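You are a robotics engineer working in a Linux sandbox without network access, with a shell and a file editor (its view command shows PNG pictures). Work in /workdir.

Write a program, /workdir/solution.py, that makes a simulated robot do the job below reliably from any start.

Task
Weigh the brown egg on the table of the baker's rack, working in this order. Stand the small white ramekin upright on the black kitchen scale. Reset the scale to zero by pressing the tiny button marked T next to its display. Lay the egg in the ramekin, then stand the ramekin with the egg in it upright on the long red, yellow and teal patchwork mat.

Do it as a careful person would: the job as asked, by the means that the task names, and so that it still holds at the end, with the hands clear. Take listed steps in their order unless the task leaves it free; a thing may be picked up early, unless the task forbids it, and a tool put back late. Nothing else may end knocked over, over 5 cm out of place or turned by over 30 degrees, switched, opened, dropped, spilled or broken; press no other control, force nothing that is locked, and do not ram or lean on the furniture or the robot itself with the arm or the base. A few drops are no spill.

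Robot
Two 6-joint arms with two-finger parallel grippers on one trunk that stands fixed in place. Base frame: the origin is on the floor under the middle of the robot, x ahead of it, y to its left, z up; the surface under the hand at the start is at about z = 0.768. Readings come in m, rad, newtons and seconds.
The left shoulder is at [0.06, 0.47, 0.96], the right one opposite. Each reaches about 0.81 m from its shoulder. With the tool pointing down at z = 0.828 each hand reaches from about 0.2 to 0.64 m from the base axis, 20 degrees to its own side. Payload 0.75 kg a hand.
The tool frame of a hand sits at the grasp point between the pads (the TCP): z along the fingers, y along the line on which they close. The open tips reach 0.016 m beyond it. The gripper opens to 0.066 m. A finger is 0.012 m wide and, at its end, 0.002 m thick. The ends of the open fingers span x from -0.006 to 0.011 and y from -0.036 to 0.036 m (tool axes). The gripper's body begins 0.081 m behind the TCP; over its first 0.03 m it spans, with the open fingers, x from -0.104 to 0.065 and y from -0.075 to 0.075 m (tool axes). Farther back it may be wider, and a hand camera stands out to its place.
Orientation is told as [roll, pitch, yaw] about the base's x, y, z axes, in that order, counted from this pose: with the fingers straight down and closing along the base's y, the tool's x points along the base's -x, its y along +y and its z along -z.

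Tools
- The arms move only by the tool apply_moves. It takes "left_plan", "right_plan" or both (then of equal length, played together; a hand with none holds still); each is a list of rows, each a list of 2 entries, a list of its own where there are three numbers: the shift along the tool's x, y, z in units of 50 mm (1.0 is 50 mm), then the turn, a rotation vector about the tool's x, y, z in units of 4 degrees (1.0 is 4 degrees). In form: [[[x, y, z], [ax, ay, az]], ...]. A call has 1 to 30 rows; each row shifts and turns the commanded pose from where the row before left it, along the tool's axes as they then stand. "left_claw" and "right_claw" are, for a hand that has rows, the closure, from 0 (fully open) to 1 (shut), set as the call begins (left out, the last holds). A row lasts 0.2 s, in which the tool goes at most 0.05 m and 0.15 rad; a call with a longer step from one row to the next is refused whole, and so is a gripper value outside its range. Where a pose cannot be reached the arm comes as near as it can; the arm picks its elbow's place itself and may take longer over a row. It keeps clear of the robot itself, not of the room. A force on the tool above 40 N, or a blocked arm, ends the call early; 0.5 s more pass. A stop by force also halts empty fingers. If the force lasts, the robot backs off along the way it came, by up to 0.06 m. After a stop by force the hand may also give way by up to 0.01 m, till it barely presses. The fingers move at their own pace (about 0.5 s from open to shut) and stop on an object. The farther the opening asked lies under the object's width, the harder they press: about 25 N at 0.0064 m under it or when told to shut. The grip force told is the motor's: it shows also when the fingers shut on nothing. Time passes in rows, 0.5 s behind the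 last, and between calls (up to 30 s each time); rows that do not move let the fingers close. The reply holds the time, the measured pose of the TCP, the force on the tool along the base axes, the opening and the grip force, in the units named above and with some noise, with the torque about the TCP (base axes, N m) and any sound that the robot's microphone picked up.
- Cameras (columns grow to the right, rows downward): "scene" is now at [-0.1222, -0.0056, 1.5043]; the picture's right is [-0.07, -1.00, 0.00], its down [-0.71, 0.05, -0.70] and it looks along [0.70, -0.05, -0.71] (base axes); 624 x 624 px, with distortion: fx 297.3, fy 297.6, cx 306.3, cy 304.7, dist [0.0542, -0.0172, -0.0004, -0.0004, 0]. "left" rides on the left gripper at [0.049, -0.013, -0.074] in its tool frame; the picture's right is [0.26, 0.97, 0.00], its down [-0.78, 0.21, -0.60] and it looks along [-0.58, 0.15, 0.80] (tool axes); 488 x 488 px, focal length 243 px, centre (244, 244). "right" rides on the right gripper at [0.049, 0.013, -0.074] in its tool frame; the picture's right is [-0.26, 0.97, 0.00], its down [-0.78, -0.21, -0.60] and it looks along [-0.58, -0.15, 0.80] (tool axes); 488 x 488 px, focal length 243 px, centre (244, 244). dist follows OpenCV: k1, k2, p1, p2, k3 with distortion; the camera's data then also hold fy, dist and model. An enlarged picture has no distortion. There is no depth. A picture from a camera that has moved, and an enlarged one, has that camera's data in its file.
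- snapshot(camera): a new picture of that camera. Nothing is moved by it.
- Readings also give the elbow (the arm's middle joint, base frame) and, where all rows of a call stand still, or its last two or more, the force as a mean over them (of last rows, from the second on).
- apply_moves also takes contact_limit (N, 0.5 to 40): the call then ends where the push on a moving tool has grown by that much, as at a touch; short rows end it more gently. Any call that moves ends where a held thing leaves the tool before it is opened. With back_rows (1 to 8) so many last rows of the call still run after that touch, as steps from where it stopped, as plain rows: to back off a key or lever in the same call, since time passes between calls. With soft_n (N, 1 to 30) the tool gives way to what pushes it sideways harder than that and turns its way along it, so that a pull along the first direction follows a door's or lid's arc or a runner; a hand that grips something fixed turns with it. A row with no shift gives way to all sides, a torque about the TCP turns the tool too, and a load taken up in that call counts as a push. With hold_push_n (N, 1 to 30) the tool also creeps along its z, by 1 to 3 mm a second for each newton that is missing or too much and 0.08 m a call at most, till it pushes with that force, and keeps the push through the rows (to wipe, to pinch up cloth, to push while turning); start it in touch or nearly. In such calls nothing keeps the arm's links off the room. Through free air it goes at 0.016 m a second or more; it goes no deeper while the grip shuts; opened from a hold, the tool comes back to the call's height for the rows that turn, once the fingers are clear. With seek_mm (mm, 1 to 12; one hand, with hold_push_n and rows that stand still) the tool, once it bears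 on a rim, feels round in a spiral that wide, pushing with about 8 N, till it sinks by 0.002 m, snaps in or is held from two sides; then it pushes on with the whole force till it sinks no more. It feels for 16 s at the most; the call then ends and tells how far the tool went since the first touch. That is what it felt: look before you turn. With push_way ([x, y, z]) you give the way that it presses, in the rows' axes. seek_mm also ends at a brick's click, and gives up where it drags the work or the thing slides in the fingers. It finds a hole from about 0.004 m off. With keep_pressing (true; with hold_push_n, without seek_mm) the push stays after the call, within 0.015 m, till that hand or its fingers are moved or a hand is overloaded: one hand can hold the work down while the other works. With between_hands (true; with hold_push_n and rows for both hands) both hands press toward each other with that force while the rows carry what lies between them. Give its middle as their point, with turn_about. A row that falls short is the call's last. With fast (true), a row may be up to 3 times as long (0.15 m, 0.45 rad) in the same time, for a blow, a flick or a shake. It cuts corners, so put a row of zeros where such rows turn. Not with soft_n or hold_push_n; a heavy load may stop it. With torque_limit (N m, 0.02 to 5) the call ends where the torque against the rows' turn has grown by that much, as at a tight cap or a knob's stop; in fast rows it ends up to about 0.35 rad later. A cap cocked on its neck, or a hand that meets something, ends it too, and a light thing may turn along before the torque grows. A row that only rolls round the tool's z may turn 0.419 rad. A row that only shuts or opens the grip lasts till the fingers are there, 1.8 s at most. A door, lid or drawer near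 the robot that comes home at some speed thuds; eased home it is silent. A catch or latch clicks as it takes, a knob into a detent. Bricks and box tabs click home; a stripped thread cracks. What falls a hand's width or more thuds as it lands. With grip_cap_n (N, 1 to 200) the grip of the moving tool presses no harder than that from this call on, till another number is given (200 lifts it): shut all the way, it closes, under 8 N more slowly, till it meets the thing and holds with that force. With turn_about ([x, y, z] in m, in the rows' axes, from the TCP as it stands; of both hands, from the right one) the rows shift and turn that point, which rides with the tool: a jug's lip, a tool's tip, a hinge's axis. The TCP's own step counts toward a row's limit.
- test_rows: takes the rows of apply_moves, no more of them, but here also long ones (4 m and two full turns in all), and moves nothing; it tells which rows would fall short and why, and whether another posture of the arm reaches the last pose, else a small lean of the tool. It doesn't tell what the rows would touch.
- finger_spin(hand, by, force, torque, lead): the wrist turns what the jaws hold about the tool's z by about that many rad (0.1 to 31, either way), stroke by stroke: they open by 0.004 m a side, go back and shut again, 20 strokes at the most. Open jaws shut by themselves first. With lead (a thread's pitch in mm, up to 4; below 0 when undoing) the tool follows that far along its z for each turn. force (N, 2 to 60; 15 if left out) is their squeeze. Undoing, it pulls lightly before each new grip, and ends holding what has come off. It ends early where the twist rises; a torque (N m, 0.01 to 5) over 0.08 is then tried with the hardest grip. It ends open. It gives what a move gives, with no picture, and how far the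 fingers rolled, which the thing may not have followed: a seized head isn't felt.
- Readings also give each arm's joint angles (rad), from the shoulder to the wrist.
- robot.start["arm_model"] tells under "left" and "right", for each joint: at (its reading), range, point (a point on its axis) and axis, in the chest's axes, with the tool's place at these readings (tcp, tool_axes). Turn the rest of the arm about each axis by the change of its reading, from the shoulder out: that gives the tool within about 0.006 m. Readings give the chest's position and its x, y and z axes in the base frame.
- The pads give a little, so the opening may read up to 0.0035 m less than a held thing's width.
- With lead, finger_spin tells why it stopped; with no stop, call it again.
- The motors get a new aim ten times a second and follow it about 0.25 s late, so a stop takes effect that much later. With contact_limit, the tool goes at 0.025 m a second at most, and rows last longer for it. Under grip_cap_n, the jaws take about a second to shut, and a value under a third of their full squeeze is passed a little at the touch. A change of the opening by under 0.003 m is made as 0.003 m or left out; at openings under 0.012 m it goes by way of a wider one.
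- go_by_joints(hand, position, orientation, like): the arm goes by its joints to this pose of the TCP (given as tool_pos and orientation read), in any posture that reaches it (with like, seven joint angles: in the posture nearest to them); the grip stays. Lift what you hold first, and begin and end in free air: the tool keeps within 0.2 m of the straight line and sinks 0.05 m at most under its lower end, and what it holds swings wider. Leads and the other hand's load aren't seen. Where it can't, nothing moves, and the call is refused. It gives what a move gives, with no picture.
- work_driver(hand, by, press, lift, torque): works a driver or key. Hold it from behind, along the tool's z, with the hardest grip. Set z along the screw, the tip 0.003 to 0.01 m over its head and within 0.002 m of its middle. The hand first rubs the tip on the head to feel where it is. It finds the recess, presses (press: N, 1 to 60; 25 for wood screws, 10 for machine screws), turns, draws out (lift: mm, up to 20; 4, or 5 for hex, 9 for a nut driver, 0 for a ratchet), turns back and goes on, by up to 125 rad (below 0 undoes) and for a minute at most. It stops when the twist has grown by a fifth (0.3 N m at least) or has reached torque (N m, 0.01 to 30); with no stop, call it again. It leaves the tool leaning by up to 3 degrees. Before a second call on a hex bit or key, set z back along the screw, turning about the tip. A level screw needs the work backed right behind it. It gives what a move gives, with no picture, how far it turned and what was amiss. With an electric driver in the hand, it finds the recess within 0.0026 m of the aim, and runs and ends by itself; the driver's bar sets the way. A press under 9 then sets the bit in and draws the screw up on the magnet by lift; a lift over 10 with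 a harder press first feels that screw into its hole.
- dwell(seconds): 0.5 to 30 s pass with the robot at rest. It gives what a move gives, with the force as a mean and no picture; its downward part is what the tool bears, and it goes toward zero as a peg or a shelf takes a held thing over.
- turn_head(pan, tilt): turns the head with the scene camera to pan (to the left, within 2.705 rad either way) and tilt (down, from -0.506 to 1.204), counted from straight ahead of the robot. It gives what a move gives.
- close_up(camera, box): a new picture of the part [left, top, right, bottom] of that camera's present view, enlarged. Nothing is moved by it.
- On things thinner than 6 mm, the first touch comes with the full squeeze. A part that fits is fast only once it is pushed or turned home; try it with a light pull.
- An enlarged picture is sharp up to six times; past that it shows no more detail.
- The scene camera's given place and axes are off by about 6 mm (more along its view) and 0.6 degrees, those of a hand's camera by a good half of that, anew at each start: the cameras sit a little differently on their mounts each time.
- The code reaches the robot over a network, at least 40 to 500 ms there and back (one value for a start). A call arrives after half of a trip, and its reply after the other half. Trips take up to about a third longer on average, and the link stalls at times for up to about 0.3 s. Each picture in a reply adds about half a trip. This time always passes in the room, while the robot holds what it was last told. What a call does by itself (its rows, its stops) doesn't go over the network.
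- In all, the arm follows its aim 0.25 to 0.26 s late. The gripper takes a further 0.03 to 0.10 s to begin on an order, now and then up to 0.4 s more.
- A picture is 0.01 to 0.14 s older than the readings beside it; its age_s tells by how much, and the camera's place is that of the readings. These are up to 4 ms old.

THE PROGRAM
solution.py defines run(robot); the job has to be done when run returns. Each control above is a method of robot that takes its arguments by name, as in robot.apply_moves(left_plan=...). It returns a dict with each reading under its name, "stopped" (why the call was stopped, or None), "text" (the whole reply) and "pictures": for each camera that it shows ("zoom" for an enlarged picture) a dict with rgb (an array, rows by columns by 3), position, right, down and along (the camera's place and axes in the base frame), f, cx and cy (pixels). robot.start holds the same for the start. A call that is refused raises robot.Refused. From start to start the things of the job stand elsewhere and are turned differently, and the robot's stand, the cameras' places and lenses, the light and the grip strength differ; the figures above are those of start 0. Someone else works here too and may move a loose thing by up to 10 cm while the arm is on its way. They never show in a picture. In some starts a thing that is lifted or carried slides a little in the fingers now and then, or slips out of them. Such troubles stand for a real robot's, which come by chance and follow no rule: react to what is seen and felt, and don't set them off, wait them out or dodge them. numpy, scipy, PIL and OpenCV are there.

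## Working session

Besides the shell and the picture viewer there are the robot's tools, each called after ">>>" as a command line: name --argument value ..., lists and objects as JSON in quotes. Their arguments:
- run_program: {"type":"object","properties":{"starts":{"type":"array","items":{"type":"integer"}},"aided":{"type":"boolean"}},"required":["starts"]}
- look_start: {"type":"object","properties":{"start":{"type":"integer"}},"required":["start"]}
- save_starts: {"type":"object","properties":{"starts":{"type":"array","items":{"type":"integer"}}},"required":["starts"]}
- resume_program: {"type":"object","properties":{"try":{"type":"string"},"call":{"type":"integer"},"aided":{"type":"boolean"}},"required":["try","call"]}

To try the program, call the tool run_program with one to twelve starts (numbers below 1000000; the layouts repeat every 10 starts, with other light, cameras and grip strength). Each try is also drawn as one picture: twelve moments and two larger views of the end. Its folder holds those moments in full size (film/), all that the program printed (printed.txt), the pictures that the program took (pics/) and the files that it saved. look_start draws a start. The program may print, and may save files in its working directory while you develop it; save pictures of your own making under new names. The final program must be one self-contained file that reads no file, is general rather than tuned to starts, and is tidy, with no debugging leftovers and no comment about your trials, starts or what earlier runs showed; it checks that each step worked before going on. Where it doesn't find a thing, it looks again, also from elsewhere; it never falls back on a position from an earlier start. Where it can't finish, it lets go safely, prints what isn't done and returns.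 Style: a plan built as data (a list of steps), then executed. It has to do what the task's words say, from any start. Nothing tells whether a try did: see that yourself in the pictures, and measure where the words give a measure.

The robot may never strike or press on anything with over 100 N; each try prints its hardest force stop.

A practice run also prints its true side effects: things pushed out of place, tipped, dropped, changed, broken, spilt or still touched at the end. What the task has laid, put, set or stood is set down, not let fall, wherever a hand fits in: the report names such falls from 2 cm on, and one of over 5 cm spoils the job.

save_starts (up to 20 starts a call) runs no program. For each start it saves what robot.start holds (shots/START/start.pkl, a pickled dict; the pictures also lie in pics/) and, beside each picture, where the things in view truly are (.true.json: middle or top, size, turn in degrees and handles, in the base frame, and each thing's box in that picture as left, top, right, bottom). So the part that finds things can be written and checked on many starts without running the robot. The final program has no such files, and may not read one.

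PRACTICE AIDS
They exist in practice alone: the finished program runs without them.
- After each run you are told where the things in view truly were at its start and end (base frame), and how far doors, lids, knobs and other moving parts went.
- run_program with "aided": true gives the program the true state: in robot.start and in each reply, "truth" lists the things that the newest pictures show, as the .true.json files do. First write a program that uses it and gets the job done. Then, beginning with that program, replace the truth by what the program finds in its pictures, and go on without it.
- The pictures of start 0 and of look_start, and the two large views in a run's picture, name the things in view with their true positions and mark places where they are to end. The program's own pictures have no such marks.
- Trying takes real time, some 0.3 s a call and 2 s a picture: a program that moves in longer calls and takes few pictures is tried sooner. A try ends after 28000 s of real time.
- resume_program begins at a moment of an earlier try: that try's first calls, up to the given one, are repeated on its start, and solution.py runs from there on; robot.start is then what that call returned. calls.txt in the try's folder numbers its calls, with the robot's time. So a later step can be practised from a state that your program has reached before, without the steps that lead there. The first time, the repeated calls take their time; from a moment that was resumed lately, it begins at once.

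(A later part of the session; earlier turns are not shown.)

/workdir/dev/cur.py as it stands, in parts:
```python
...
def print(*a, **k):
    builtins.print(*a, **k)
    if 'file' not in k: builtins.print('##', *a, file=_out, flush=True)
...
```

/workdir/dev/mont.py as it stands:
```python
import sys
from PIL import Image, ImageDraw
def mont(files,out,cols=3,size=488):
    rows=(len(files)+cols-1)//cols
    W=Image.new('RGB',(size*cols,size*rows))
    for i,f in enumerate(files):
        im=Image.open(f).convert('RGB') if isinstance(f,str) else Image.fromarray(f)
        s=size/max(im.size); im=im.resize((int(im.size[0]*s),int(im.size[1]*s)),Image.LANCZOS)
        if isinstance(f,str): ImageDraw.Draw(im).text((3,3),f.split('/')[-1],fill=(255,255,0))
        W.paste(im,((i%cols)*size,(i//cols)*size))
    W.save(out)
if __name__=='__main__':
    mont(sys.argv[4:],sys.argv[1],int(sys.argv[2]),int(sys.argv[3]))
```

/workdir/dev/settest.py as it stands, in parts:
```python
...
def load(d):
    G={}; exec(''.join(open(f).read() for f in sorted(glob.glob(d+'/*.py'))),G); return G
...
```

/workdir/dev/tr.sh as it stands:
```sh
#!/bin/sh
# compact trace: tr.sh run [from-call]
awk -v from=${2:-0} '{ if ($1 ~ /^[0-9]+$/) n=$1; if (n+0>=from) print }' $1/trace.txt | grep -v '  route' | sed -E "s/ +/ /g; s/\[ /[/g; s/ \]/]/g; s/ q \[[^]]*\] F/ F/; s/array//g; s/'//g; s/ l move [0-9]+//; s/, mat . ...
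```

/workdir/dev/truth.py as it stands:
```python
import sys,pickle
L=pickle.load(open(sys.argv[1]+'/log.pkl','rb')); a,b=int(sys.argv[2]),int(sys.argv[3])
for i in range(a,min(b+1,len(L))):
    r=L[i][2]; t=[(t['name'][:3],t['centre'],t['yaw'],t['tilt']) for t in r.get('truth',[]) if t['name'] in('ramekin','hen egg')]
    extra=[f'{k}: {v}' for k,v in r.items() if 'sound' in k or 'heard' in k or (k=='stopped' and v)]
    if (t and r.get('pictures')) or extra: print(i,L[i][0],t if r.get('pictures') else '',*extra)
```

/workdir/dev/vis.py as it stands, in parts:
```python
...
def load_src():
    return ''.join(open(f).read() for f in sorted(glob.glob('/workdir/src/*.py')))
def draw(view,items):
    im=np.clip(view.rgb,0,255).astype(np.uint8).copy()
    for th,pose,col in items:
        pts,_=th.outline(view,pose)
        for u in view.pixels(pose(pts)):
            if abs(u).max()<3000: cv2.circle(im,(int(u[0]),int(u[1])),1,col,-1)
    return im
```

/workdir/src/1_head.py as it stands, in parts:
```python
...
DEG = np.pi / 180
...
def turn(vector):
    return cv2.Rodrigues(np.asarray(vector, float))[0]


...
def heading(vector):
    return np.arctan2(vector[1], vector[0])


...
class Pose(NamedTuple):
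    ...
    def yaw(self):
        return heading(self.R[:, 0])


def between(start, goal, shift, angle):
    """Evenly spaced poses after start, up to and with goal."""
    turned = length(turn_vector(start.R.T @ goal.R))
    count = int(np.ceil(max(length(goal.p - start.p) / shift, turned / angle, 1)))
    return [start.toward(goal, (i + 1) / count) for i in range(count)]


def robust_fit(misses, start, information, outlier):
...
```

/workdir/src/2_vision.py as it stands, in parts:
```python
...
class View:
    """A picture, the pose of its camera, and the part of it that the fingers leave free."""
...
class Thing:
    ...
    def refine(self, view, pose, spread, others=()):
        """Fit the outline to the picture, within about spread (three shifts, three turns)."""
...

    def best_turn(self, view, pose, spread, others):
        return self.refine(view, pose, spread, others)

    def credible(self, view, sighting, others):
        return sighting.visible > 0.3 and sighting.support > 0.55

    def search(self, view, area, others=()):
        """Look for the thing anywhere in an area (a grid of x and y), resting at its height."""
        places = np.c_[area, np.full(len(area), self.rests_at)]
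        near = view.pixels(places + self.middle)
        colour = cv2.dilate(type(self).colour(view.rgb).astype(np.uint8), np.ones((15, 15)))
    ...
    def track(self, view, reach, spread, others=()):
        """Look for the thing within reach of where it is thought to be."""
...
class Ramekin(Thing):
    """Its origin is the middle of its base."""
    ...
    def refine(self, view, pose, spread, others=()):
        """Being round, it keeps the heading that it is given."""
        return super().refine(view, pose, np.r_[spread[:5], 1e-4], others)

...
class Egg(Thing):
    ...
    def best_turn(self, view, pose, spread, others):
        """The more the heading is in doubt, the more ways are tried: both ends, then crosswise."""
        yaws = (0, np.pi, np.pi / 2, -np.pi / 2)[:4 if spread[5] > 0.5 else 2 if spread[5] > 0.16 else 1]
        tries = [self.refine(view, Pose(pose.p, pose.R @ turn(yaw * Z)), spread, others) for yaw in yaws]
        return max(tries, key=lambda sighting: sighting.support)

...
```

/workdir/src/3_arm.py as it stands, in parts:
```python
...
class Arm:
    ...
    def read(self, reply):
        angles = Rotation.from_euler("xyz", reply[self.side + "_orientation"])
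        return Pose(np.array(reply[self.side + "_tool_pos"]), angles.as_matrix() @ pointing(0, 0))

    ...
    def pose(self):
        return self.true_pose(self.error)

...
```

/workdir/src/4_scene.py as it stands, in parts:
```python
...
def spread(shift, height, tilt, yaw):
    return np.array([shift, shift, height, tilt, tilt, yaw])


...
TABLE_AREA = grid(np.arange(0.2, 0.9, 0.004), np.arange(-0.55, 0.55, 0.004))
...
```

```bash
cd /workdir; dev/tr.sh runs/012_start9 0 170 | head -150
```

```text
1 r move 10 [250. -420. 1020.] miss [-0.6 0.5 3.2] F [-5.5, 0.3, -1.7] w 0.0661
3 [225. 100. 990.] miss [1.1 -1.3 -2.8] F [3.5, -5.3, 0.5] w 0.0661
4 calibrate True [-2. -0.3 2.3]
5 [250. 330. 990.] miss [-0. 0.3 0.2] F [-3.5, 1.4, -0.4] w 0.0661
 filled False [0.03, 0.0]
10 survey 4.0s [scale [438.9 213.9 788.] y-0 t0, ramekin [417.1 76.3 770.] y-0 t0, egg [694.8 92.5 791.2] y-86 t0
## Next: stand the ramekin on the scale
 choose 0.7s az -48 tilt 10 q [-0.9, 0.9, 1.2, 0.01, 0.87, -0.07]
11 [387.5 61.3 877.3] miss [-0.1 -0.1 -1.1] F [-0.7, -0.7, -2.5] w 0.0661
12 look 0.1s [ramekin [416.9 76.5 770.] y-0 t0] e [0. 0.2 0.1 2.1 0.1 0.4] [1.8 -1. -1.1] 
 choose 0.8s az -48 tilt 10 q [-0.9, 0.89, 1.21, -0.02, 0.86, -0.08]
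13 [393.7 54.4 835.1] miss [-0.1 -0.6 -0.2] F [7.7, -9.2, -1.8] w 0.032
14 look 0.1s [ramekin [417. 76.7 770.] y-0 t0] e [-0. 0.2 0.1 2.5 0.3 0.5] [1.1 -2.1 -1.] 
15 [393.8 54.6 827.1] miss [1. 0.8 -0.] F [0.7, 0.0, -1.0] w 0.032
16 [393.8 54.6 803.1] miss [-0.9 0.3 -0.7] F [3.4, -3.7, -2.4] w 0.032
17 grip (0, 200) 0.0074 21.8
18 [392.6 55.2 816.5] miss [0.3 -0.4 -0.9] F [7.8, -9.7, -1.8] w 0.0074
19 look 0.1s [ramekin [412.9 77.8 784.3] y-0 t4] e [-0. 0.2 0.1 2.5 0.3 0.5] [1.1 -2.1 -1.] (([8.6, 29.8, 29.7]), np.float64(16.6))
20 [534.1 187.3 834.7] miss [-0.4 0.5 0.2] F [0.9, 0.1, -2.1] w 0.0074
21 look 0.1s [ramekin [542.9 214.3 801.8] y20 t0] e [-0. 0.2 0.1 2.5 0.3 0.5] [1.1 -2.1 -1.] (([8.6, 29.8, 29.7]), np.float64(16.7))
22 [534.2 187.3 828.8] miss [-0.7 0.2 -0.2] F [4.1, -2.9, -2.1] w 0.0074
23 [534.2 187.3 816.8] miss [0.3 -1.2 3.7] F [-0.8, -0.1, -0.7] w 0.0074
24 [534.5 186.1 820.4] miss [0.7 -0.2 0.3] F [14.1, -7.1, -1.4] w 0.0274
25 [534.5 186.1 850.4] miss [0.2 0.7 2.2] F [-2.5, 0.2, -1.7] w 0.0274
26 [250. 330. 990.] miss [-1.2 0.2 -1.] F [-6.5, 3.1, -2.9] w 0.0274
 filled False [0.03, 0.0]
29 survey 2.2s [scale [438.9 213.9 788.] y-0 t0, ramekin [547.3 211.3 788.] y0 t0, egg [694.8 92.5 791.2] y-86 t0
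## Next: reset the scale to zero
 choose 0.0s az -39 tilt 0 q [-0.69, 0.86, 1.24, -0.04, 1.03, -0.01]
30 [440.3 157.6 882.] miss [-0.5 -0.3 -1.9] F [0.9, -1.7, -1.8] w 0.0661
31 look 0.1s [scale [439.6 212.1 788.] y1 t0, ramekin [546.4 210.9 788.] y-0 t0, egg [692.1 95.8 791.2] y-89 t0] e [-0.2 0.2 0.1 2.4 0.3 2.1] [5. -2.2 -0.7] 
 choose 0.0s az -39 tilt 0 q [-0.69, 0.85, 1.25, -0.04, 1.03, -0.04]
32 [441.6 155.9 827.] miss [-0.2 -0.8 0.3] F [4.8, -6.5, -1.6] w 0.05
33 look 0.1s [scale [439.6 212.2 787.9] y1 t0, egg [692. 95.9 791.3] y-90 t0] e [-0.2 0.2 0.2 2.5 0.3 2.] [5. -2.9 0.3] 
34 grip (0,) 0.0 17.7
35 [441.6 155.9 812.9] miss [0.7 0.3 0.5] F [-4.1, 3.5, -4.0] w 0.0
36 [441.6 155.9 795.9] miss [0.5 0.1 7.1] F [-8.2, 7.3, 4.7] w 0.0
37 [441.6 155.9 831.9] miss [0.1 -1.5 3.1] F [7.5, -6.3, 1.0] w 0.0
38 [250. 330. 990.] miss [-0.3 0.7 0.] F [-3.4, 3.4, 0.6] w 0.0
 filled False [0.02, 0.0]
41 survey 1.7s [scale [439.6 212.2 787.9] y1 t0, ramekin [547.3 211.3 788.] y0 t0, egg [694.8 92.5 791.2] y-86 t0
42 zero? True
## Next: lay the egg in the ramekin
 choose 1.1s az -11 tilt 55 q [-0.63, 1.35, 0.6, 0.9, 0.44, -1.19]
44 [645.8 102.2 848.6] miss [-0.2 0.2 1.4] F [-4.5, 4.2, 0.5] w 0.0661
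45 look 0.1s [egg [692.8 93.8 791.2] y-81 t0] e [-0.2 0.3 0.2 2.8 0.3 2.2] [5.9 -3.3 0.3] 
 choose 0.9s az -6 tilt 55 q [-0.65, 1.37, 0.56, 0.93, 0.53, -1.28]
46 [687.9 94.3 822.1] miss [0. 0.3 1.] F [1.8, -1.0, -1.6] w 0.0661
47 look 0.1s [egg [694. 95.1 791.2] y-81 t1] e [-0.3 0.3 0. 3.2 1. 2.9] [4.3 -3.2 0.3] 
48 [689.1 95.7 797.1] miss [0. -0.2 -0.1] F [13.3, -10.8, -4.6] w 0.0661
49 look 0.1s [] e [-0.3 0.3 0. 3.2 1. 2.9] [4.3 -3.2 0.3] 
50 grip (0, 10) 0.056 8.2
51 [688.5 95.3 809.7] miss [-1.5 1.3 -5.8] F [4.6, -4.5, -4.6] w 0.056
52 [688.5 95.3 809.7] miss [0.2 -1.1 2.] F [7.1, -6.7, -2.5] w 0.0556
53 look 0.1s [] e [-0.3 0.3 0. 3.2 1. 2.9] [4.3 -3.2 0.3] (([0.6, 0.4, 7.1]), np.float64(-6.3))
 choose 0.3s az 18 tilt 54 q [-1.01, 1.21, 0.9, 1.05, 1.06, -1.96]
54 [507. 55.9 807.8] miss [-2.2 1.3 -1.8] F [-3.9, 4.6, -1.6] w 0.0556
55 [507. 55.9 793.8] miss [0.6 -1.5 5.9] F [-1.9, 5.5, 0.3] w 0.0556
56 [507.6 54.4 799.6] miss [0. 0. 0.] F [5.6, -9.9, -4.7] w 0.0655
57 [507.6 54.4 829.6] miss [0.3 -0.9 2.2] F [4.6, -8.7, -2.1] w 0.0655
 choose 0.7s az -57 tilt 35 q [-0.67, 0.95, 1.23, -0.53, 0.39, 0.66]
58 [493.8 86. 864.8] miss [0.9 0.9 1.1] F [-3.3, 2.8, -1.8] w 0.0655
59 look 0.1s [egg [514.2 56. 791.2] y-78 t0] e [-0.4 0.2 0. 2.6 1.3 2.5] [3.7 -2.9 0.6] 
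 choose 0.9s az -78 tilt 45 q [-0.56, 1.01, 1.21, -1.14, 0.57, 1.58]
60 [513.2 60.8 824.] miss [0.3 -0.2 1.] F [-4.1, 2.3, -1.5] w 0.0655
61 look 0.1s [egg [514.7 55.7 791.2] y-78 t0] e [-0.3 0.2 0.1 2.7 1.6 2.4] [3.1 -2.1 0.9] 
62 [513.6 60.5 799.] miss [0.7 -1.1 0.8] F [5.7, -4.1, -3.5] w 0.0655
63 look 0.1s [egg [514.7 55.6 791.2] y-78 t0] e [-0.3 0.2 0.1 2.5 1.6 2.4] [3.1 -1.9 1.] 
64 grip (0, 10) 0.0407 10.3
65 [513.3 60.3 813.] miss [-0.4 0. -0.4] F [1.3, 0.0, -3.0] w 0.0407
66 look 0.0s [egg [515.1 55.2 805.4] y-76 t5] e [-0.3 0.2 0.1 2.5 1.6 2.4] [3.1 -1.9 1.] (([0.1, 0.1, 8.7]), np.float64(-6.6))
 choose 0.0s az -28 tilt 0 q [-0.48, 1.03, 0.84, -0.04, 1.24, -0.04]
67 [547.4 211.2 863.7] miss [1.6 0.7 0.7] F [11.6, -5.5, 0.7] w 0.0405
68 look 0.1s [egg [552.1 210.5 855.] y-22 t48, ramekin [545.9 211.6 788.1] y0 t0] e [-0.4 0.2 0. 2.7 0.4 2.3] [3. -1.5 -0.2] (([0.6, 0.1, 7.9]), np.float64(-6.4))
69 [546.4 211.2 854.] miss [-0. -0.6 -1.4] F [4.4, -1.9, -2.5] w 0.0405
70 [546.4 211.2 854.] miss [-1.2 0.8 -2.7] F [-10.4, 4.6, -4.2] w 0.0405
71 [546.4 211.2 854.] miss [-0.3 0.1 1.2] F [-13.9, 6.9, -3.5] w 0.0405
72 look 0.1s [egg [545.1 211.8 847.3] y-24 t52, ramekin [546.2 211.3 788.1] y0 t0] e [-0.4 0.2 0. 2.7 0.3 2.] [2.8 -1.4 -0.3] (([0.9, -0.1, 7.8]), np.float64(-5.9))
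73 [547. 210.9 831.9] miss [-0.7 0.4 -1.3] F [3.6, -2.8, -1.0] w 0.0405
74 look 0.1s [egg [544.7 211.4 822.5] y-31 t51, ramekin [547.1 210.4 788.] y-0 t0] e [-0.4 0.3 0.2 2.6 -0.1 1.8] [2.2 -1.5 1.5] (([1.1, -0.5, 7.6]), np.float64(-6.0))
75 [545.9 211.3 830.1] miss [1. -1.5 5.1] F [18.0, -9.8, 5.0] w 0.0463
76 [545.9 211.3 860.1] miss [-0.2 1.2 -1.4] F [-4.5, 2.7, -3.1] w 0.0464
77 [250. 330. 990.] miss [0.2 0.7 -0.1] F [-1.3, -0.8, 1.6] w 0.0464
81 survey 4.8s [scale [439.2 212.6 787.9] y0 t0, ramekin none, egg none
87 survey 7.6s [scale [437.6 214.2 788.] y-0 t0, ramekin none, egg none
93 survey 5.5s [scale [437.6 214.2 788.] y-0 t0, ramekin none, egg none
99 survey 5.2s [scale [437.6 214.2 788.] y-0 t0, ramekin none, egg none
100 [330. 250. 930.] miss [-1.2 0.4 -3.2] F [-0.5, -0.1, -3.5] w 0.047
 filled True [0.24, 0.07]
102 [250. 330. 990.] miss [0. 0.6 1.5] F [-3.3, 2.3, 0.9] w 0.047
## Next: stand the ramekin on the scale
 choose 0.6s az 26 tilt 5 q [-0.0, 0.41, 2.02, 0.02, 0.62, -0.54]
103 [390.1 471.4 886.9] miss [0.9 1.2 -3.2] F [7.5, -0.1, -0.9] w 0.047
104 look 0.1s [] e [-0.4 0.3 0.2 2.6 -0.1 1.8] [2.2 -1.5 1.5] 
## Trouble: the ramekin isnt where it was
105 [250. 330. 990.] miss [0.1 1.3 0.7] F [-4.7, 4.0, -4.4] w 0.047
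110 survey 5.4s [scale [437.6 214.2 788.] y-0 t0, ramekin none, egg none
116 survey 6.2s [scale [437.6 214.2 788.] y-0 t0, ramekin none, egg none
122 survey 5.2s [scale [437.6 214.2 788.] y-0 t0, ramekin none, egg none
128 survey 5.2s [scale [437.6 214.2 788.] y-0 t0, ramekin none, egg none
129 [330. 250. 930.] miss [1.2 -0.9 -4.5] F [9.8, -7.5, -0.6] w 0.0472
 filled True [0.21, 0.09]
131 [250. 330. 990.] miss [0.1 1.3 -0.6] F [0.9, -0.5, 0.3] w 0.0472
## Next: stand the ramekin on the scale
 choose 0.6s az 25 tilt 5 q [-0.01, 0.41, 2.03, 0.02, 0.62, -0.54]
132 [389.6 470. 886.9] miss [-1.4 -0.5 -3.3] F [-1.7, 0.0, -6.1] w 0.0472
133 look 0.1s [] e [-0.4 0.3 0.2 2.6 -0.1 1.8] [2.2 -1.5 1.5] 
## Trouble: the ramekin isnt where it was
134 [250. 330. 990.] miss [0.4 -0.2 0.6] F [0.8, -0.8, 0.7] w 0.0472
139 survey 5.9s [scale [437.6 214.2 788.] y-0 t0, ramekin none, egg none
145 survey 4.9s [scale [437.6 214.2 788.] y-0 t0, ramekin none, egg none
151 survey 4.9s [scale [437.6 214.2 788.] y-0 t0, ramekin none, egg none
157 survey 6.3s [scale [437.6 214.2 788.] y-0 t0, ramekin none, egg none
158 [330. 250. 930.] miss [0.2 -0.2 -4.] F [5.9, -3.4, -0.8] w 0.0661
 filled True [0.23, 0.1]
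160 [250. 330. 990.] miss [0.1 0.1 0.3] F [-0.5, 3.0, 0.3] w 0.0661
## Next: stand the ramekin on the scale
 choose 0.8s az 25 tilt 5 q [-0.01, 0.41, 2.03, 0.02, 0.62, -0.54]
161 [387.8 467.8 886.9] miss [-0.1 -0. -3.3] F [1.7, 0.0, -4.2] w 0.0661
162 look 0.2s [] e [-0.4 0.3 0.2 2.6 -0.1 1.8] [2.2 -1.5 1.5] 
## Trouble: the ramekin isnt where it was
163 [250. 330. 990.] miss [-0.1 0.3 1.] F [0.0, -0.3, 3.1] w 0.0661
168 survey 6.7s [scale [437.6 214.2 788.] y-0 t0, ramekin none, egg none
174 survey 6.5s [scale [437.6 214.2 788.] y-0 t0, ramekin none, egg none
180 survey 6.5s [scale [437.6 214.2 788.] y-0 t0, ramekin none, egg none
186 survey 7.5s [scale [439.1 214. 788.] y-0 t0, ramekin none, egg none
187 [330. 250. 930.] miss [-0.5 0.5 -3.5] F [2.3, -0.8, -3.6] w 0.0661
 filled True [0.23, 0.09]
189 [250. 330. 990.] miss [-0.1 0.3 0.8] F [-1.3, -0.1, 2.6] w 0.0661
## Next: stand the ramekin on the scale
 choose 0.7s az 26 tilt 5 q [-0.0, 0.4, 2.04, 0.02, 0.62, -0.54]
190 [385.7 470.4 886.9] miss [0.3 0.1 -2.8] F [2.1, 0.5, -4.9] w 0.0661
191 look 0.1s [] e [-0.4 0.3 0.2 2.6 -0.1 1.8] [2.2 -1.5 1.5] 
## Trouble: the ramekin isnt where it was
192 [250. 330. 990.] miss [0.2 0.5 1.1] F [-3.2, 5.0, -1.7] w 0.0661
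197 survey 8.1s [scale [439.2 214. 788.] y-0 t0, ramekin none, egg none
203 survey 7.8s [scale [437.7 214.2 788.] y-0 t0, ramekin none, egg none
209 survey 6.0s [scale [437.7 214.2 788.] y-0 t0, ramekin none, egg none
215 survey 5.9s [scale [437.7 214.2 788.] y-0 t0, ramekin none, egg none
216 [330. 250. 930.] miss [-0.3 -0.4 -3.7] F [5.5, -4.5, -0.4] w 0.0661
218 [330. 100. 930.] miss [0.3 0.2 -1.4] F [-2.8, 2.6, -3.2] w 0.0661
## Trouble: there is no free way
220 [250. 330. 990.] miss [0.4 0.1 0.5] F [0.1, -1.8, 3.3] w 0.0661
225 survey 4.1s [scale [437.7 214.2 788.] y-0 t0, ramekin none, egg none
231 survey 6.0s [scale [437.7 214.2 788.] y-0 t0, ramekin none, egg none
237 survey 4.5s [scale [440.2 213.3 788.] y-0 t0, ramekin none, egg none
243 survey 4.3s [scale [440.2 213.3 788.] y-0 t0, ramekin none, egg none
244 [330. 250. 930.] miss [-0.1 0.2 -3.4] F [-1.2, 0.1, -5.0] w 0.0661
 filled True [0.24, 0.1]
246 [250. 330. 990.] miss [0.9 0.8 0.7] F [-1.3, 1.6, -0.5] w 0.0661
```

```bash
cd /workdir; dev/tr.sh runs/012_start6 0 190 | head -60; python3 dev/truth.py runs/012_start6 18 45; cat dev/vis.py; cat runs/012_start6/calls.txt | head -30
```

```text
1 r move 9 [250. -420. 1020.] miss [0.2 0.2 2.3] F [0.3, -2.4, 1.4] w 0.066
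3 [225. 100. 990.] miss [0.3 0.7 -2.6] F [1.0, -2.2, -1.9] w 0.066
4 calibrate True [2.2 0.4 -0.5]
5 [250. 330. 990.] miss [0.7 -1.1 1.2] F [-2.4, 0.0, 0.4] w 0.066
 filled False [0.03, 0.01]
10 survey 2.1s [scale [388.3 158.8 788.] y-0 t0, ramekin [382.9 7.6 770.] y-0 t0, egg [657.4 4.4 791.2] y-147 t0
## Next: stand the ramekin on the scale
 choose 0.8s az -65 tilt 10 q [-1.01, 0.99, 1.03, -0.03, 0.95, 0.14]
11 [350.2 2. 877.3] miss [-1.8 1. -1.2] F [-6.8, 10.6, -3.6] w 0.066
12 look 0.1s [ramekin [383. 8. 770.] y0 t0] e [-0. 0.1 0. 0.4 -0.8 0.2] [-1.4 -2.3 -1.2] 
 choose 0.5s az -65 tilt 10 q [-1.0, 0.98, 1.04, -0.03, 0.96, 0.14]
13 [354.4 -6.3 835.1] miss [0. 0.2 0.3] F [-4.3, 7.9, -2.9] w 0.0319
14 look 0.1s [ramekin [383.1 8. 770.] y-0 t0] e [-0.1 0.1 0. 0.6 -0.8 0.1] [-2.2 -2.6 -1.2] 
15 [354.4 -6.2 827.1] miss [-0.4 -0.7 0.5] F [-2.8, 2.9, -2.8] w 0.0319
16 [354.4 -6.2 803.1] miss [1.2 0.2 1.2] F [2.0, -2.9, -1.2] w 0.0319
17 grip (0, 200) 0.0065 32.7
18 [355.6 -6. 818.4] miss [-0.2 -0.2 0.4] F [-0.2, 0.0, -1.8] w 0.0065
19 look 0.1s [ramekin [382.4 9.1 784.3] y0 t0] e [-0.1 0.1 0. 0.6 -0.8 0.1] [-2.2 -2.6 -1.2] (([8.6, 29.2, 33.3]), np.float64(18.3))
## Trouble: the left arm stopped: stopped in row 8 (left hand): the held thing left the tool; the commanded pose is now the measured one
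21 grip (0, 200) 0.0 26.1
22 [425. 71.1 836.1] miss [0. -0.1 0.1] F [-0.8, -0.1, -0.9] w 0.0149
23 [425. 71.1 866.1] miss [-0.3 -0.2 -3.9] F [0.4, -0.2, -2.3] w 0.0149
24 [250. 330. 990.] miss [0.6 -0.4 0.4] F [1.0, -1.6, 3.5] w 0.0149
 filled False [0.03, 0.01]
28 survey 2.0s [scale [388.3 158.8 788.] y-0 t0, ramekin [438.3 50. 770.] y0 t0, egg [657.4 4.4 791.2] y-147 t0
## Next: stand the ramekin on the scale
 choose 0.6s az -48 tilt 15 q [-0.89, 0.95, 1.11, 0.01, 0.84, -0.07]
29 [405.1 39. 876.1] miss [-0.7 0.1 -0.8] F [-1.0, 1.9, -1.5] w 0.0655
30 look 0.2s [] e [-0.1 0.1 0. 0.6 -0.8 0.1] [-2.2 -2.6 -1.2] 
## Trouble: the ramekin isnt where it was
31 [250. 330. 990.] miss [0.4 -0.1 0.3] F [-3.1, 3.1, -1.5] w 0.0655
 filled False [0.03, 0.01]
35 survey 1.7s [scale [388.3 158.8 788.] y-0 t0, ramekin [438.3 50. 770.] y0 t0, egg [657.4 4.4 791.2] y-147 t0
## Next: stand the ramekin on the scale
 choose 0.5s az -48 tilt 15 q [-0.89, 0.95, 1.11, 0.01, 0.84, -0.07]
36 [405.1 39. 876.1] miss [-0.7 0.9 -2.1] F [-2.6, 1.7, -2.4] w 0.0655
37 look 0.2s [] e [-0.1 0.1 0. 0.6 -0.8 0.1] [-2.2 -2.6 -1.2] 
## Trouble: the ramekin isnt where it was
38 [250. 330. 990.] miss [0. -0.6 0.9] F [-2.1, 2.4, 0.0] w 0.0655
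 filled False [0.03, 0.01]
42 survey 1.3s [scale [388.3 158.8 788.] y-0 t0, ramekin [438.3 50. 770.] y0 t0, egg [657.4 4.4 791.2] y-147 t0
## Next: stand the ramekin on the scale
 choose 0.7s az -48 tilt 15 q [-0.89, 0.95, 1.11, 0.01, 0.84, -0.07]
43 [405.1 39. 876.1] miss [-0.5 1.5 -1.2] F [-6.4, 8.8, -3.2] w 0.0655
44 look 0.2s [] e [-0.1 0.1 0. 0.6 -0.8 0.1] [-2.2 -2.6 -1.2] 
## Trouble: the ramekin isnt where it was
45 [250. 330. 990.] miss [0.3 -0.7 0.7] F [-6.2, 3.0, -2.3] w 0.0655
 filled False [0.03, 0.01]
49 survey 2.1s [scale [388.3 158.8 788.] y-0 t0, ramekin [438.3 50.1 770.] y0 t0, egg [657.4 4.4 791.2] y-147 t0
## Next: stand the ramekin on the scale
 choose 0.8s az -48 tilt 15 q [-0.89, 0.95, 1.11, 0.01, 0.84, -0.07]
50 [405.1 39.1 876.1] miss [0.3 0.2 -1.8] F [4.7, -7.1, 0.3] w 0.0655
51 look 0.2s [] e [-0.1 0.1 0. 0.6 -0.8 0.1] [-2.2 -2.6 -1.2] 
## Trouble: the ramekin isnt where it was
52 [250. 330. 990.] miss [-0.5 -0.1 0.8] F [1.1, -0.6, 3.8] w 0.0655
 filled False [0.03, 0.01]
56 survey 2.1s [scale [388.3 158.8 788.] y-0 t0, ramekin [438.3 50.1 770.] y0 t0, egg [657.4 4.4 791.2] y-147 t0
## Next: stand the ramekin on the scale
 choose 0.6s az -48 tilt 15 q [-0.89, 0.95, 1.11, 0.01, 0.84, -0.07]
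57 [405.1 39.1 876.1] miss [0.6 -0.6 -1.8] F [9.9, -13.5, 0.8] w 0.0655
19 snapshot [('ram', [0.379, 0.011, 0.802], 93.0, 0), ('hen', [0.653, 0.009, 0.791], -153.0, 0)]
20 apply_moves  stopped: stopped in row 8 (left hand): the held thing left the tool; the commanded pose is now the measured one
26 close_up [('ram', [0.427, 0.052, 0.798], 91.0, 19), ('hen', [0.653, 0.009, 0.791], -153.0, 0)]
27 close_up [('ram', [0.427, 0.052, 0.798], 91.0, 19), ('hen', [0.653, 0.009, 0.791], -153.0, 0)]
28 close_up [('ram', [0.427, 0.052, 0.798], 91.0, 19), ('hen', [0.653, 0.009, 0.791], -153.0, 0)]
30 snapshot [('ram', [0.427, 0.052, 0.798], 91.0, 19), ('hen', [0.653, 0.009, 0.791], -153.0, 0)]
33 close_up [('ram', [0.427, 0.052, 0.798], 91.0, 19), ('hen', [0.653, 0.009, 0.791], -153.0, 0)]
34 close_up [('ram', [0.427, 0.052, 0.798], 91.0, 19), ('hen', [0.653, 0.009, 0.791], -153.0, 0)]
35 close_up [('ram', [0.427, 0.052, 0.798], 91.0, 19), ('hen', [0.653, 0.009, 0.791], -153.0, 0)]
37 snapshot [('ram', [0.427, 0.052, 0.798], 91.0, 19), ('hen', [0.653, 0.009, 0.791], -153.0, 0)]
40 close_up [('ram', [0.427, 0.052, 0.798], 91.0, 19), ('hen', [0.653, 0.009, 0.791], -153.0, 0)]
41 close_up [('ram', [0.427, 0.052, 0.798], 91.0, 19), ('hen', [0.653, 0.009, 0.791], -153.0, 0)]
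42 close_up [('ram', [0.427, 0.052, 0.798], 91.0, 19), ('hen', [0.653, 0.009, 0.791], -153.0, 0)]
44 snapshot [('ram', [0.427, 0.052, 0.798], 91.0, 19), ('hen', [0.653, 0.009, 0.791], -153.0, 0)]
import pickle, json, sys, time, glob
from PIL import Image
sys.path.insert(0,'/workdir/dev')
from mont import mont
def load_src():
    return ''.join(open(f).read() for f in sorted(glob.glob('/workdir/src/*.py')))
def draw(view,items):
    im=np.clip(view.rgb,0,255).astype(np.uint8).copy()
    for th,pose,col in items:
        pts,_=th.outline(view,pose)
        for u in view.pixels(pose(pts)):
            if abs(u).max()<3000: cv2.circle(im,(int(u[0]),int(u[1])),1,col,-1)
    return im
1 3.2 s apply_moves
2 4.1 s go_by_joints
3 6.5 s apply_moves
4 6.6 s close_up
5 9.6 s apply_moves
6 10.9 s turn_head
7 11.1 s snapshot
8 11.3 s close_up
9 11.7 s close_up
10 12.9 s close_up
11 21.0 s apply_moves
12 21.1 s snapshot
13 23.6 s apply_moves
14 23.8 s snapshot
15 26.0 s apply_moves
16 29.3 s apply_moves
17 30.3 s apply_moves
18 32.4 s apply_moves
19 32.5 s snapshot
20 35.6 s apply_moves
21 36.5 s apply_moves
22 38.8 s apply_moves
23 41.2 s apply_moves
24 47.0 s apply_moves
25 47.8 s go_by_joints
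26 48.0 s close_up
27 48.3 s close_up
28 49.7 s close_up
29 56.8 s apply_moves
30 57.0 s snapshot
```

```bash
cd /workdir; dev/tr.sh runs/012_start4 60 190 | head -70
```

```text
60 [489. 50.2 801.6] miss [-0.3 0.1 0.3] F [4.6, -3.4, -2.9] w 0.0655
61 [489. 50.2 831.6] miss [0.5 -0.3 2.1] F [2.1, -2.1, -1.0] w 0.0655
 choose 0.6s az -29 tilt 5 q [-0.8, 1.11, 0.78, 0.0, 1.16, -0.31]
62 [486.1 51.9 875.1] miss [-0.7 -0.3 1.] F [-4.8, 5.6, -2.3] w 0.0655
63 look 0.1s [ramekin [569.6 201.5 788.] y0 t0, egg [487.5 51.1 791.3] y138 t0] e [0.2 0.3 0.1 1.6 0.6 -0.6] [25.6 -10.8 -2.4] 
 choose 0.9s az -42 tilt 5 q [-0.8, 1.1, 0.8, -0.02, 1.14, -0.05]
64 [488.4 50.3 825.4] miss [-0.7 -0.8 1.5] F [7.1, -6.8, -0.3] w 0.0655
65 look 0.1s [egg [486.9 51.1 791.3] y137 t0] e [0.3 0.2 0.1 1.4 0.7 -0.3] [26.5 -10.7 -2.2] 
66 [487.8 50.3 800.4] miss [1.8 0.2 -0.4] F [5.9, -3.9, -1.2] w 0.0655
67 look 0.1s [egg [485.9 51.6 791.3] y137 t0] e [0.3 0.1 0.1 1.1 1.3 -0.1] [27.8 -11.3 -2.] 
68 grip (0, 10) 0.0407 8.3
69 [489.1 50.8 814.9] miss [-0.3 0.1 -1.9] F [-8.0, 7.8, -3.9] w 0.0407
70 look 0.1s [egg [486.2 51.7 802.] y136 t11] e [0.3 0.1 0.1 1.1 1.3 -0.1] [27.8 -11.3 -2.] (([3.3, -0.2, 11.1]), np.float64(-5.0))
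 choose 0.1s az 2 tilt 40 q [-0.65, 0.75, 1.53, 1.0, 0.47, -1.52]
71 [564.1 201.7 867.6] miss [-1.1 0. 0.3] F [-2.5, 2.5, -2.4] w 0.0407
72 look 0.2s [egg [567.3 200.5 858.] y-179 t46, ramekin [566.9 202.3 787.9] y0 t0] e [0.2 0.3 0.3 -0.2 1.3 -0.4] [30.1 -12.2 1.9] (([3. , -0.2, 11.6]), np.float64(-4.5))
73 [561.7 202.4 856.7] miss [-0.9 0.1 -2.8] F [1.8, -1.1, -4.7] w 0.0407
74 [561.7 202.4 856.7] miss [0.1 0.4 1.3] F [2.1, 0.0, -1.4] w 0.0407
75 look 0.2s [egg [566.1 202. 848.5] y179 t42, ramekin [566.6 202.3 787.9] y0 t0] e [0.2 0.4 0.4 -0.4 1.3 -0.1] [30.7 -12.4 3.4] (([3.1, -0.3, 10.9]), np.float64(-5.1))
76 [562. 202.5 835.3] miss [0.1 -0.2 0.6] F [4.8, -5.1, -1.9] w 0.0407
77 look 0.1s [egg [566.6 200.9 827.4] y180 t30, ramekin [567.2 202.1 787.9] y-0 t0] e [0.2 0.4 0.4 0. 0.9 -0.] [29.9 -12.2 2.7] (([2.5, -0.4, 9.9]), np.float64(-5.9))
78 [562.1 201.3 836.6] miss [-0.7 0.6 -1.5] F [0.0, -0.9, -3.3] w 0.0475
79 [562.1 201.3 866.6] miss [1.2 0.1 1.] F [1.5, -2.2, -2.3] w 0.0475
80 [250. 330. 990.] miss [0.4 0. -0.7] F [-5.2, 2.9, -2.1] w 0.0475
 filled True [0.18, 0.04]
83 survey 1.6s [scale [455.6 203.8 788.] y0 t0, ramekin [567. 203.6 788.] y-0 t0, egg [567. 203.6 820.] y180 t30
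84 zero? False
## Next: stand the ramekin with the egg on the mat
 choose 1.7s az -8 tilt 30 q [-0.64, 0.78, 1.4, 0.5, 0.51, -0.88]
85 [531.8 176.1 896.5] miss [-0.6 1.5 -3.] F [-2.7, 1.3, -2.4] w 0.0655
86 look 0.1s [ramekin [567.3 202.3 788.] y0 t0] e [0.3 0.4 0.4 0.4 0.9 -0.1] [29.6 -11.9 2.2] 
 choose 1.7s az -8 tilt 30 q [-0.64, 0.78, 1.4, 0.49, 0.52, -0.87]
87 [559.3 171.1 860.9] miss [2. 1. -0.4] F [3.0, -0.5, -2.1] w 0.0396
88 look 0.1s [ramekin [568.5 202. 788.] y0 t0] e [0.3 0.4 0.5 0.6 0.6 -0.1] [28.9 -11.8 2.] 
89 [560.5 170.8 843.9] miss [-0.1 0.3 0.4] F [0.3, 0.1, -3.5] w 0.0155
90 [560.5 170.8 828.9] miss [0.6 0.2 1.8] F [1.3, -1.8, -3.2] w 0.0155
91 grip (0, 200) 0.0097 30.1
92 [561.3 171.4 844.8] miss [-0.8 0.4 -0.4] F [-0.7, 0.1, -3.8] w 0.0097
93 look 0.0s [ramekin [566.8 201.5 800.7] y-0 t1] e [0.3 0.4 0.5 0.6 0.6 -0.1] [28.9 -11.8 2.] (([19.9, 30.3, 39.6]), np.float64(29.9))
94 [473.6 -77.9 833.8] miss [-0.4 1.7 1.2] F [6.1, -9.3, -1.2] w 0.0097
95 look 0.1s [ramekin [500.1 -67.5 791.4] y-58 t0] e [0.3 0.4 0.5 0.6 0.6 -0.1] [28.9 -11.8 2.] (([19.6, 30.3, 39.4]), np.float64(29.7))
96 [473.7 -77.9 827.6] miss [2.5 0.8 2.1] F [10.2, -13.5, 0.3] w 0.0097
97 [473.7 -77.9 827.6] miss [0.8 0.9 -1.1] F [0.6, -0.8, -2.7] w 0.0097
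98 [473.7 -77.9 815.6] miss [0.6 -1.3 2.1] F [-5.1, 6.2, -1.4] w 0.0097
99 [472.5 -80. 817.7] miss [0.5 -0.4 -0.6] F [8.5, -10.0, -1.4] w 0.0169
100 [472.5 -80. 847.7] miss [1.6 -1.6 2.1] F [9.9, -10.9, -0.2] w 0.0166
102 [250. 330. 990.] miss [0.3 -1.9 1.8] F [0.8, -1.1, 4.1] w 0.0166
 filled False [0.14, 0.04]
105 survey 3.7s [scale [455.5 203.8 788.] y0 t0, ramekin [498. -74.9 775.] y-0 t0, egg [498.3 -77.5 807.] y158 t0
## Next: lay the egg in the ramekin
## Trouble: there is no way to take the egg
106 [250. 330. 990.] miss [-0.7 -1. -0.1] F [-2.1, 3.1, -2.2] w 0.0166
 filled False [0.14, 0.04]
110 survey 1.8s [scale [455.5 203.8 788.] y0 t0, ramekin [498. -74.9 775.] y-0 t0, egg [498.3 -77.5 807.] y158 t0
## Next: lay the egg in the ramekin
## Trouble: there is no way to take the egg
111 [250. 330. 990.] miss [0.2 0.3 -0.8] F [-0.1, -0.5, 1.8] w 0.0166
 filled False [0.14, 0.04]
115 survey 1.6s [scale [455.5 203.8 788.] y0 t0, ramekin [498. -74.9 775.] y-0 t0, egg [498.3 -77.5 807.] y158 t0
## Next: lay the egg in the ramekin
## Trouble: there is no way to take the egg
116 [250. 330. 990.] miss [0.8 -0.5 1.2] F [-2.3, -0.4, 1.2] w 0.0166
 filled False [0.14, 0.04]
120 survey 1.6s [scale [455.5 203.8 788.] y0 t0, ramekin [498. -74.9 775.] y-0 t0, egg [498.3 -77.5 807.] y158 t0
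## Next: lay the egg in the ramekin
## Trouble: there is no way to take the egg
121 [250. 330. 990.] miss [1.1 -0.5 0.1] F [-2.5, 2.9, -0.9] w 0.0166
 filled False [0.14, 0.04]
125 survey 1.3s [scale [455.5 203.8 788.] y0 t0, ramekin [498. -74.9 775.] y-0 t0, egg [498.3 -77.5 807.] y158 t0
## Next: lay the egg in the ramekin
```

```bash
cd /workdir; python3 - <<'E'
import re
def sub(f,a,b):
    s=open(f).read(); assert s.count(a)==1,(f,a,s.count(a)); open(f,'w').write(s.replace(a,b))
sub('src/1_head.py','''        return heading(self.R[:, 0])
''','''        return heading(self.R[:, 0])

    @property
    def lean(self):
        return np.arccos(np.clip(self.R[2, 2], -1, 1))

    @property
    def levelled(self):
        return Pose(self.p, turn(self.yaw * Z))
''')
sub('src/2_vision.py','''    def credible(self, view, sighting, others):
        return (sighting.visible > 0.25''','''    def best_turn(self, view, pose, spread, others):
        """It may lean, as with one side on the scale, if that fits clearly better."""
        first = self.refine(view, pose, spread, others)
        if first.support > 0.8 or first.visible < 0.5:
            return first
        leaning = self.refine(view, first.pose, np.r_[spread[:3], 0.3, 0.3], others)
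        return leaning if leaning.support > first.support + 0.15 and leaning.pose.lean < 35 * DEG else first

    def credible(self, view, sighting, others):
        return (sighting.visible > 0.25''')
E
cat > t.py <<'E'
exec(open('/workdir/dev/vis.py').read()); exec(load_src())
np.set_printoptions(suppress=True,linewidth=200,precision=1)
L=pickle.load(open('runs/012_start6/log.pkl','rb'))
r=Ramekin()
v=View(L[27][2]['pictures']['zoom'])
s=r.search(v,TABLE_AREA); print(s.pose.p*1000,s.pose.lean/DEG,s.pose.R[:,2]*10,s.visible,s.support)
f=r.refine(v,s.pose.levelled,[.02,.02,.015,.001,.001,1]); print(f.pose.p*1000,f.support)
ims=[draw(v,[(r,s.pose,(0,255,0))])]
v=View(L[30][2]['pictures']['left'])
r.pose=Pose(np.array([.4383,.05,.77]))
s=r.track(v,.035,np.r_[[.02]*3,.04,.04,.04]); print(s and (s.pose.p*1000,s.pose.lean/DEG,s.pose.R[:,2]*10,s.visible,s.support))
E
python3 t.py
```

```text
[420.4  53.9 794.8] 18.43295754673824 [-0.2 -3.2  9.5] 1.0 0.9315077123623198
[421.3  49.  792.2] 0.4926999771895207
(array([429.5,  57.4, 783.3]), np.float64(16.11974779762302), array([-0. , -2.8,  9.6]), np.float64(1.0), np.float64(0.8180045519632512))
```

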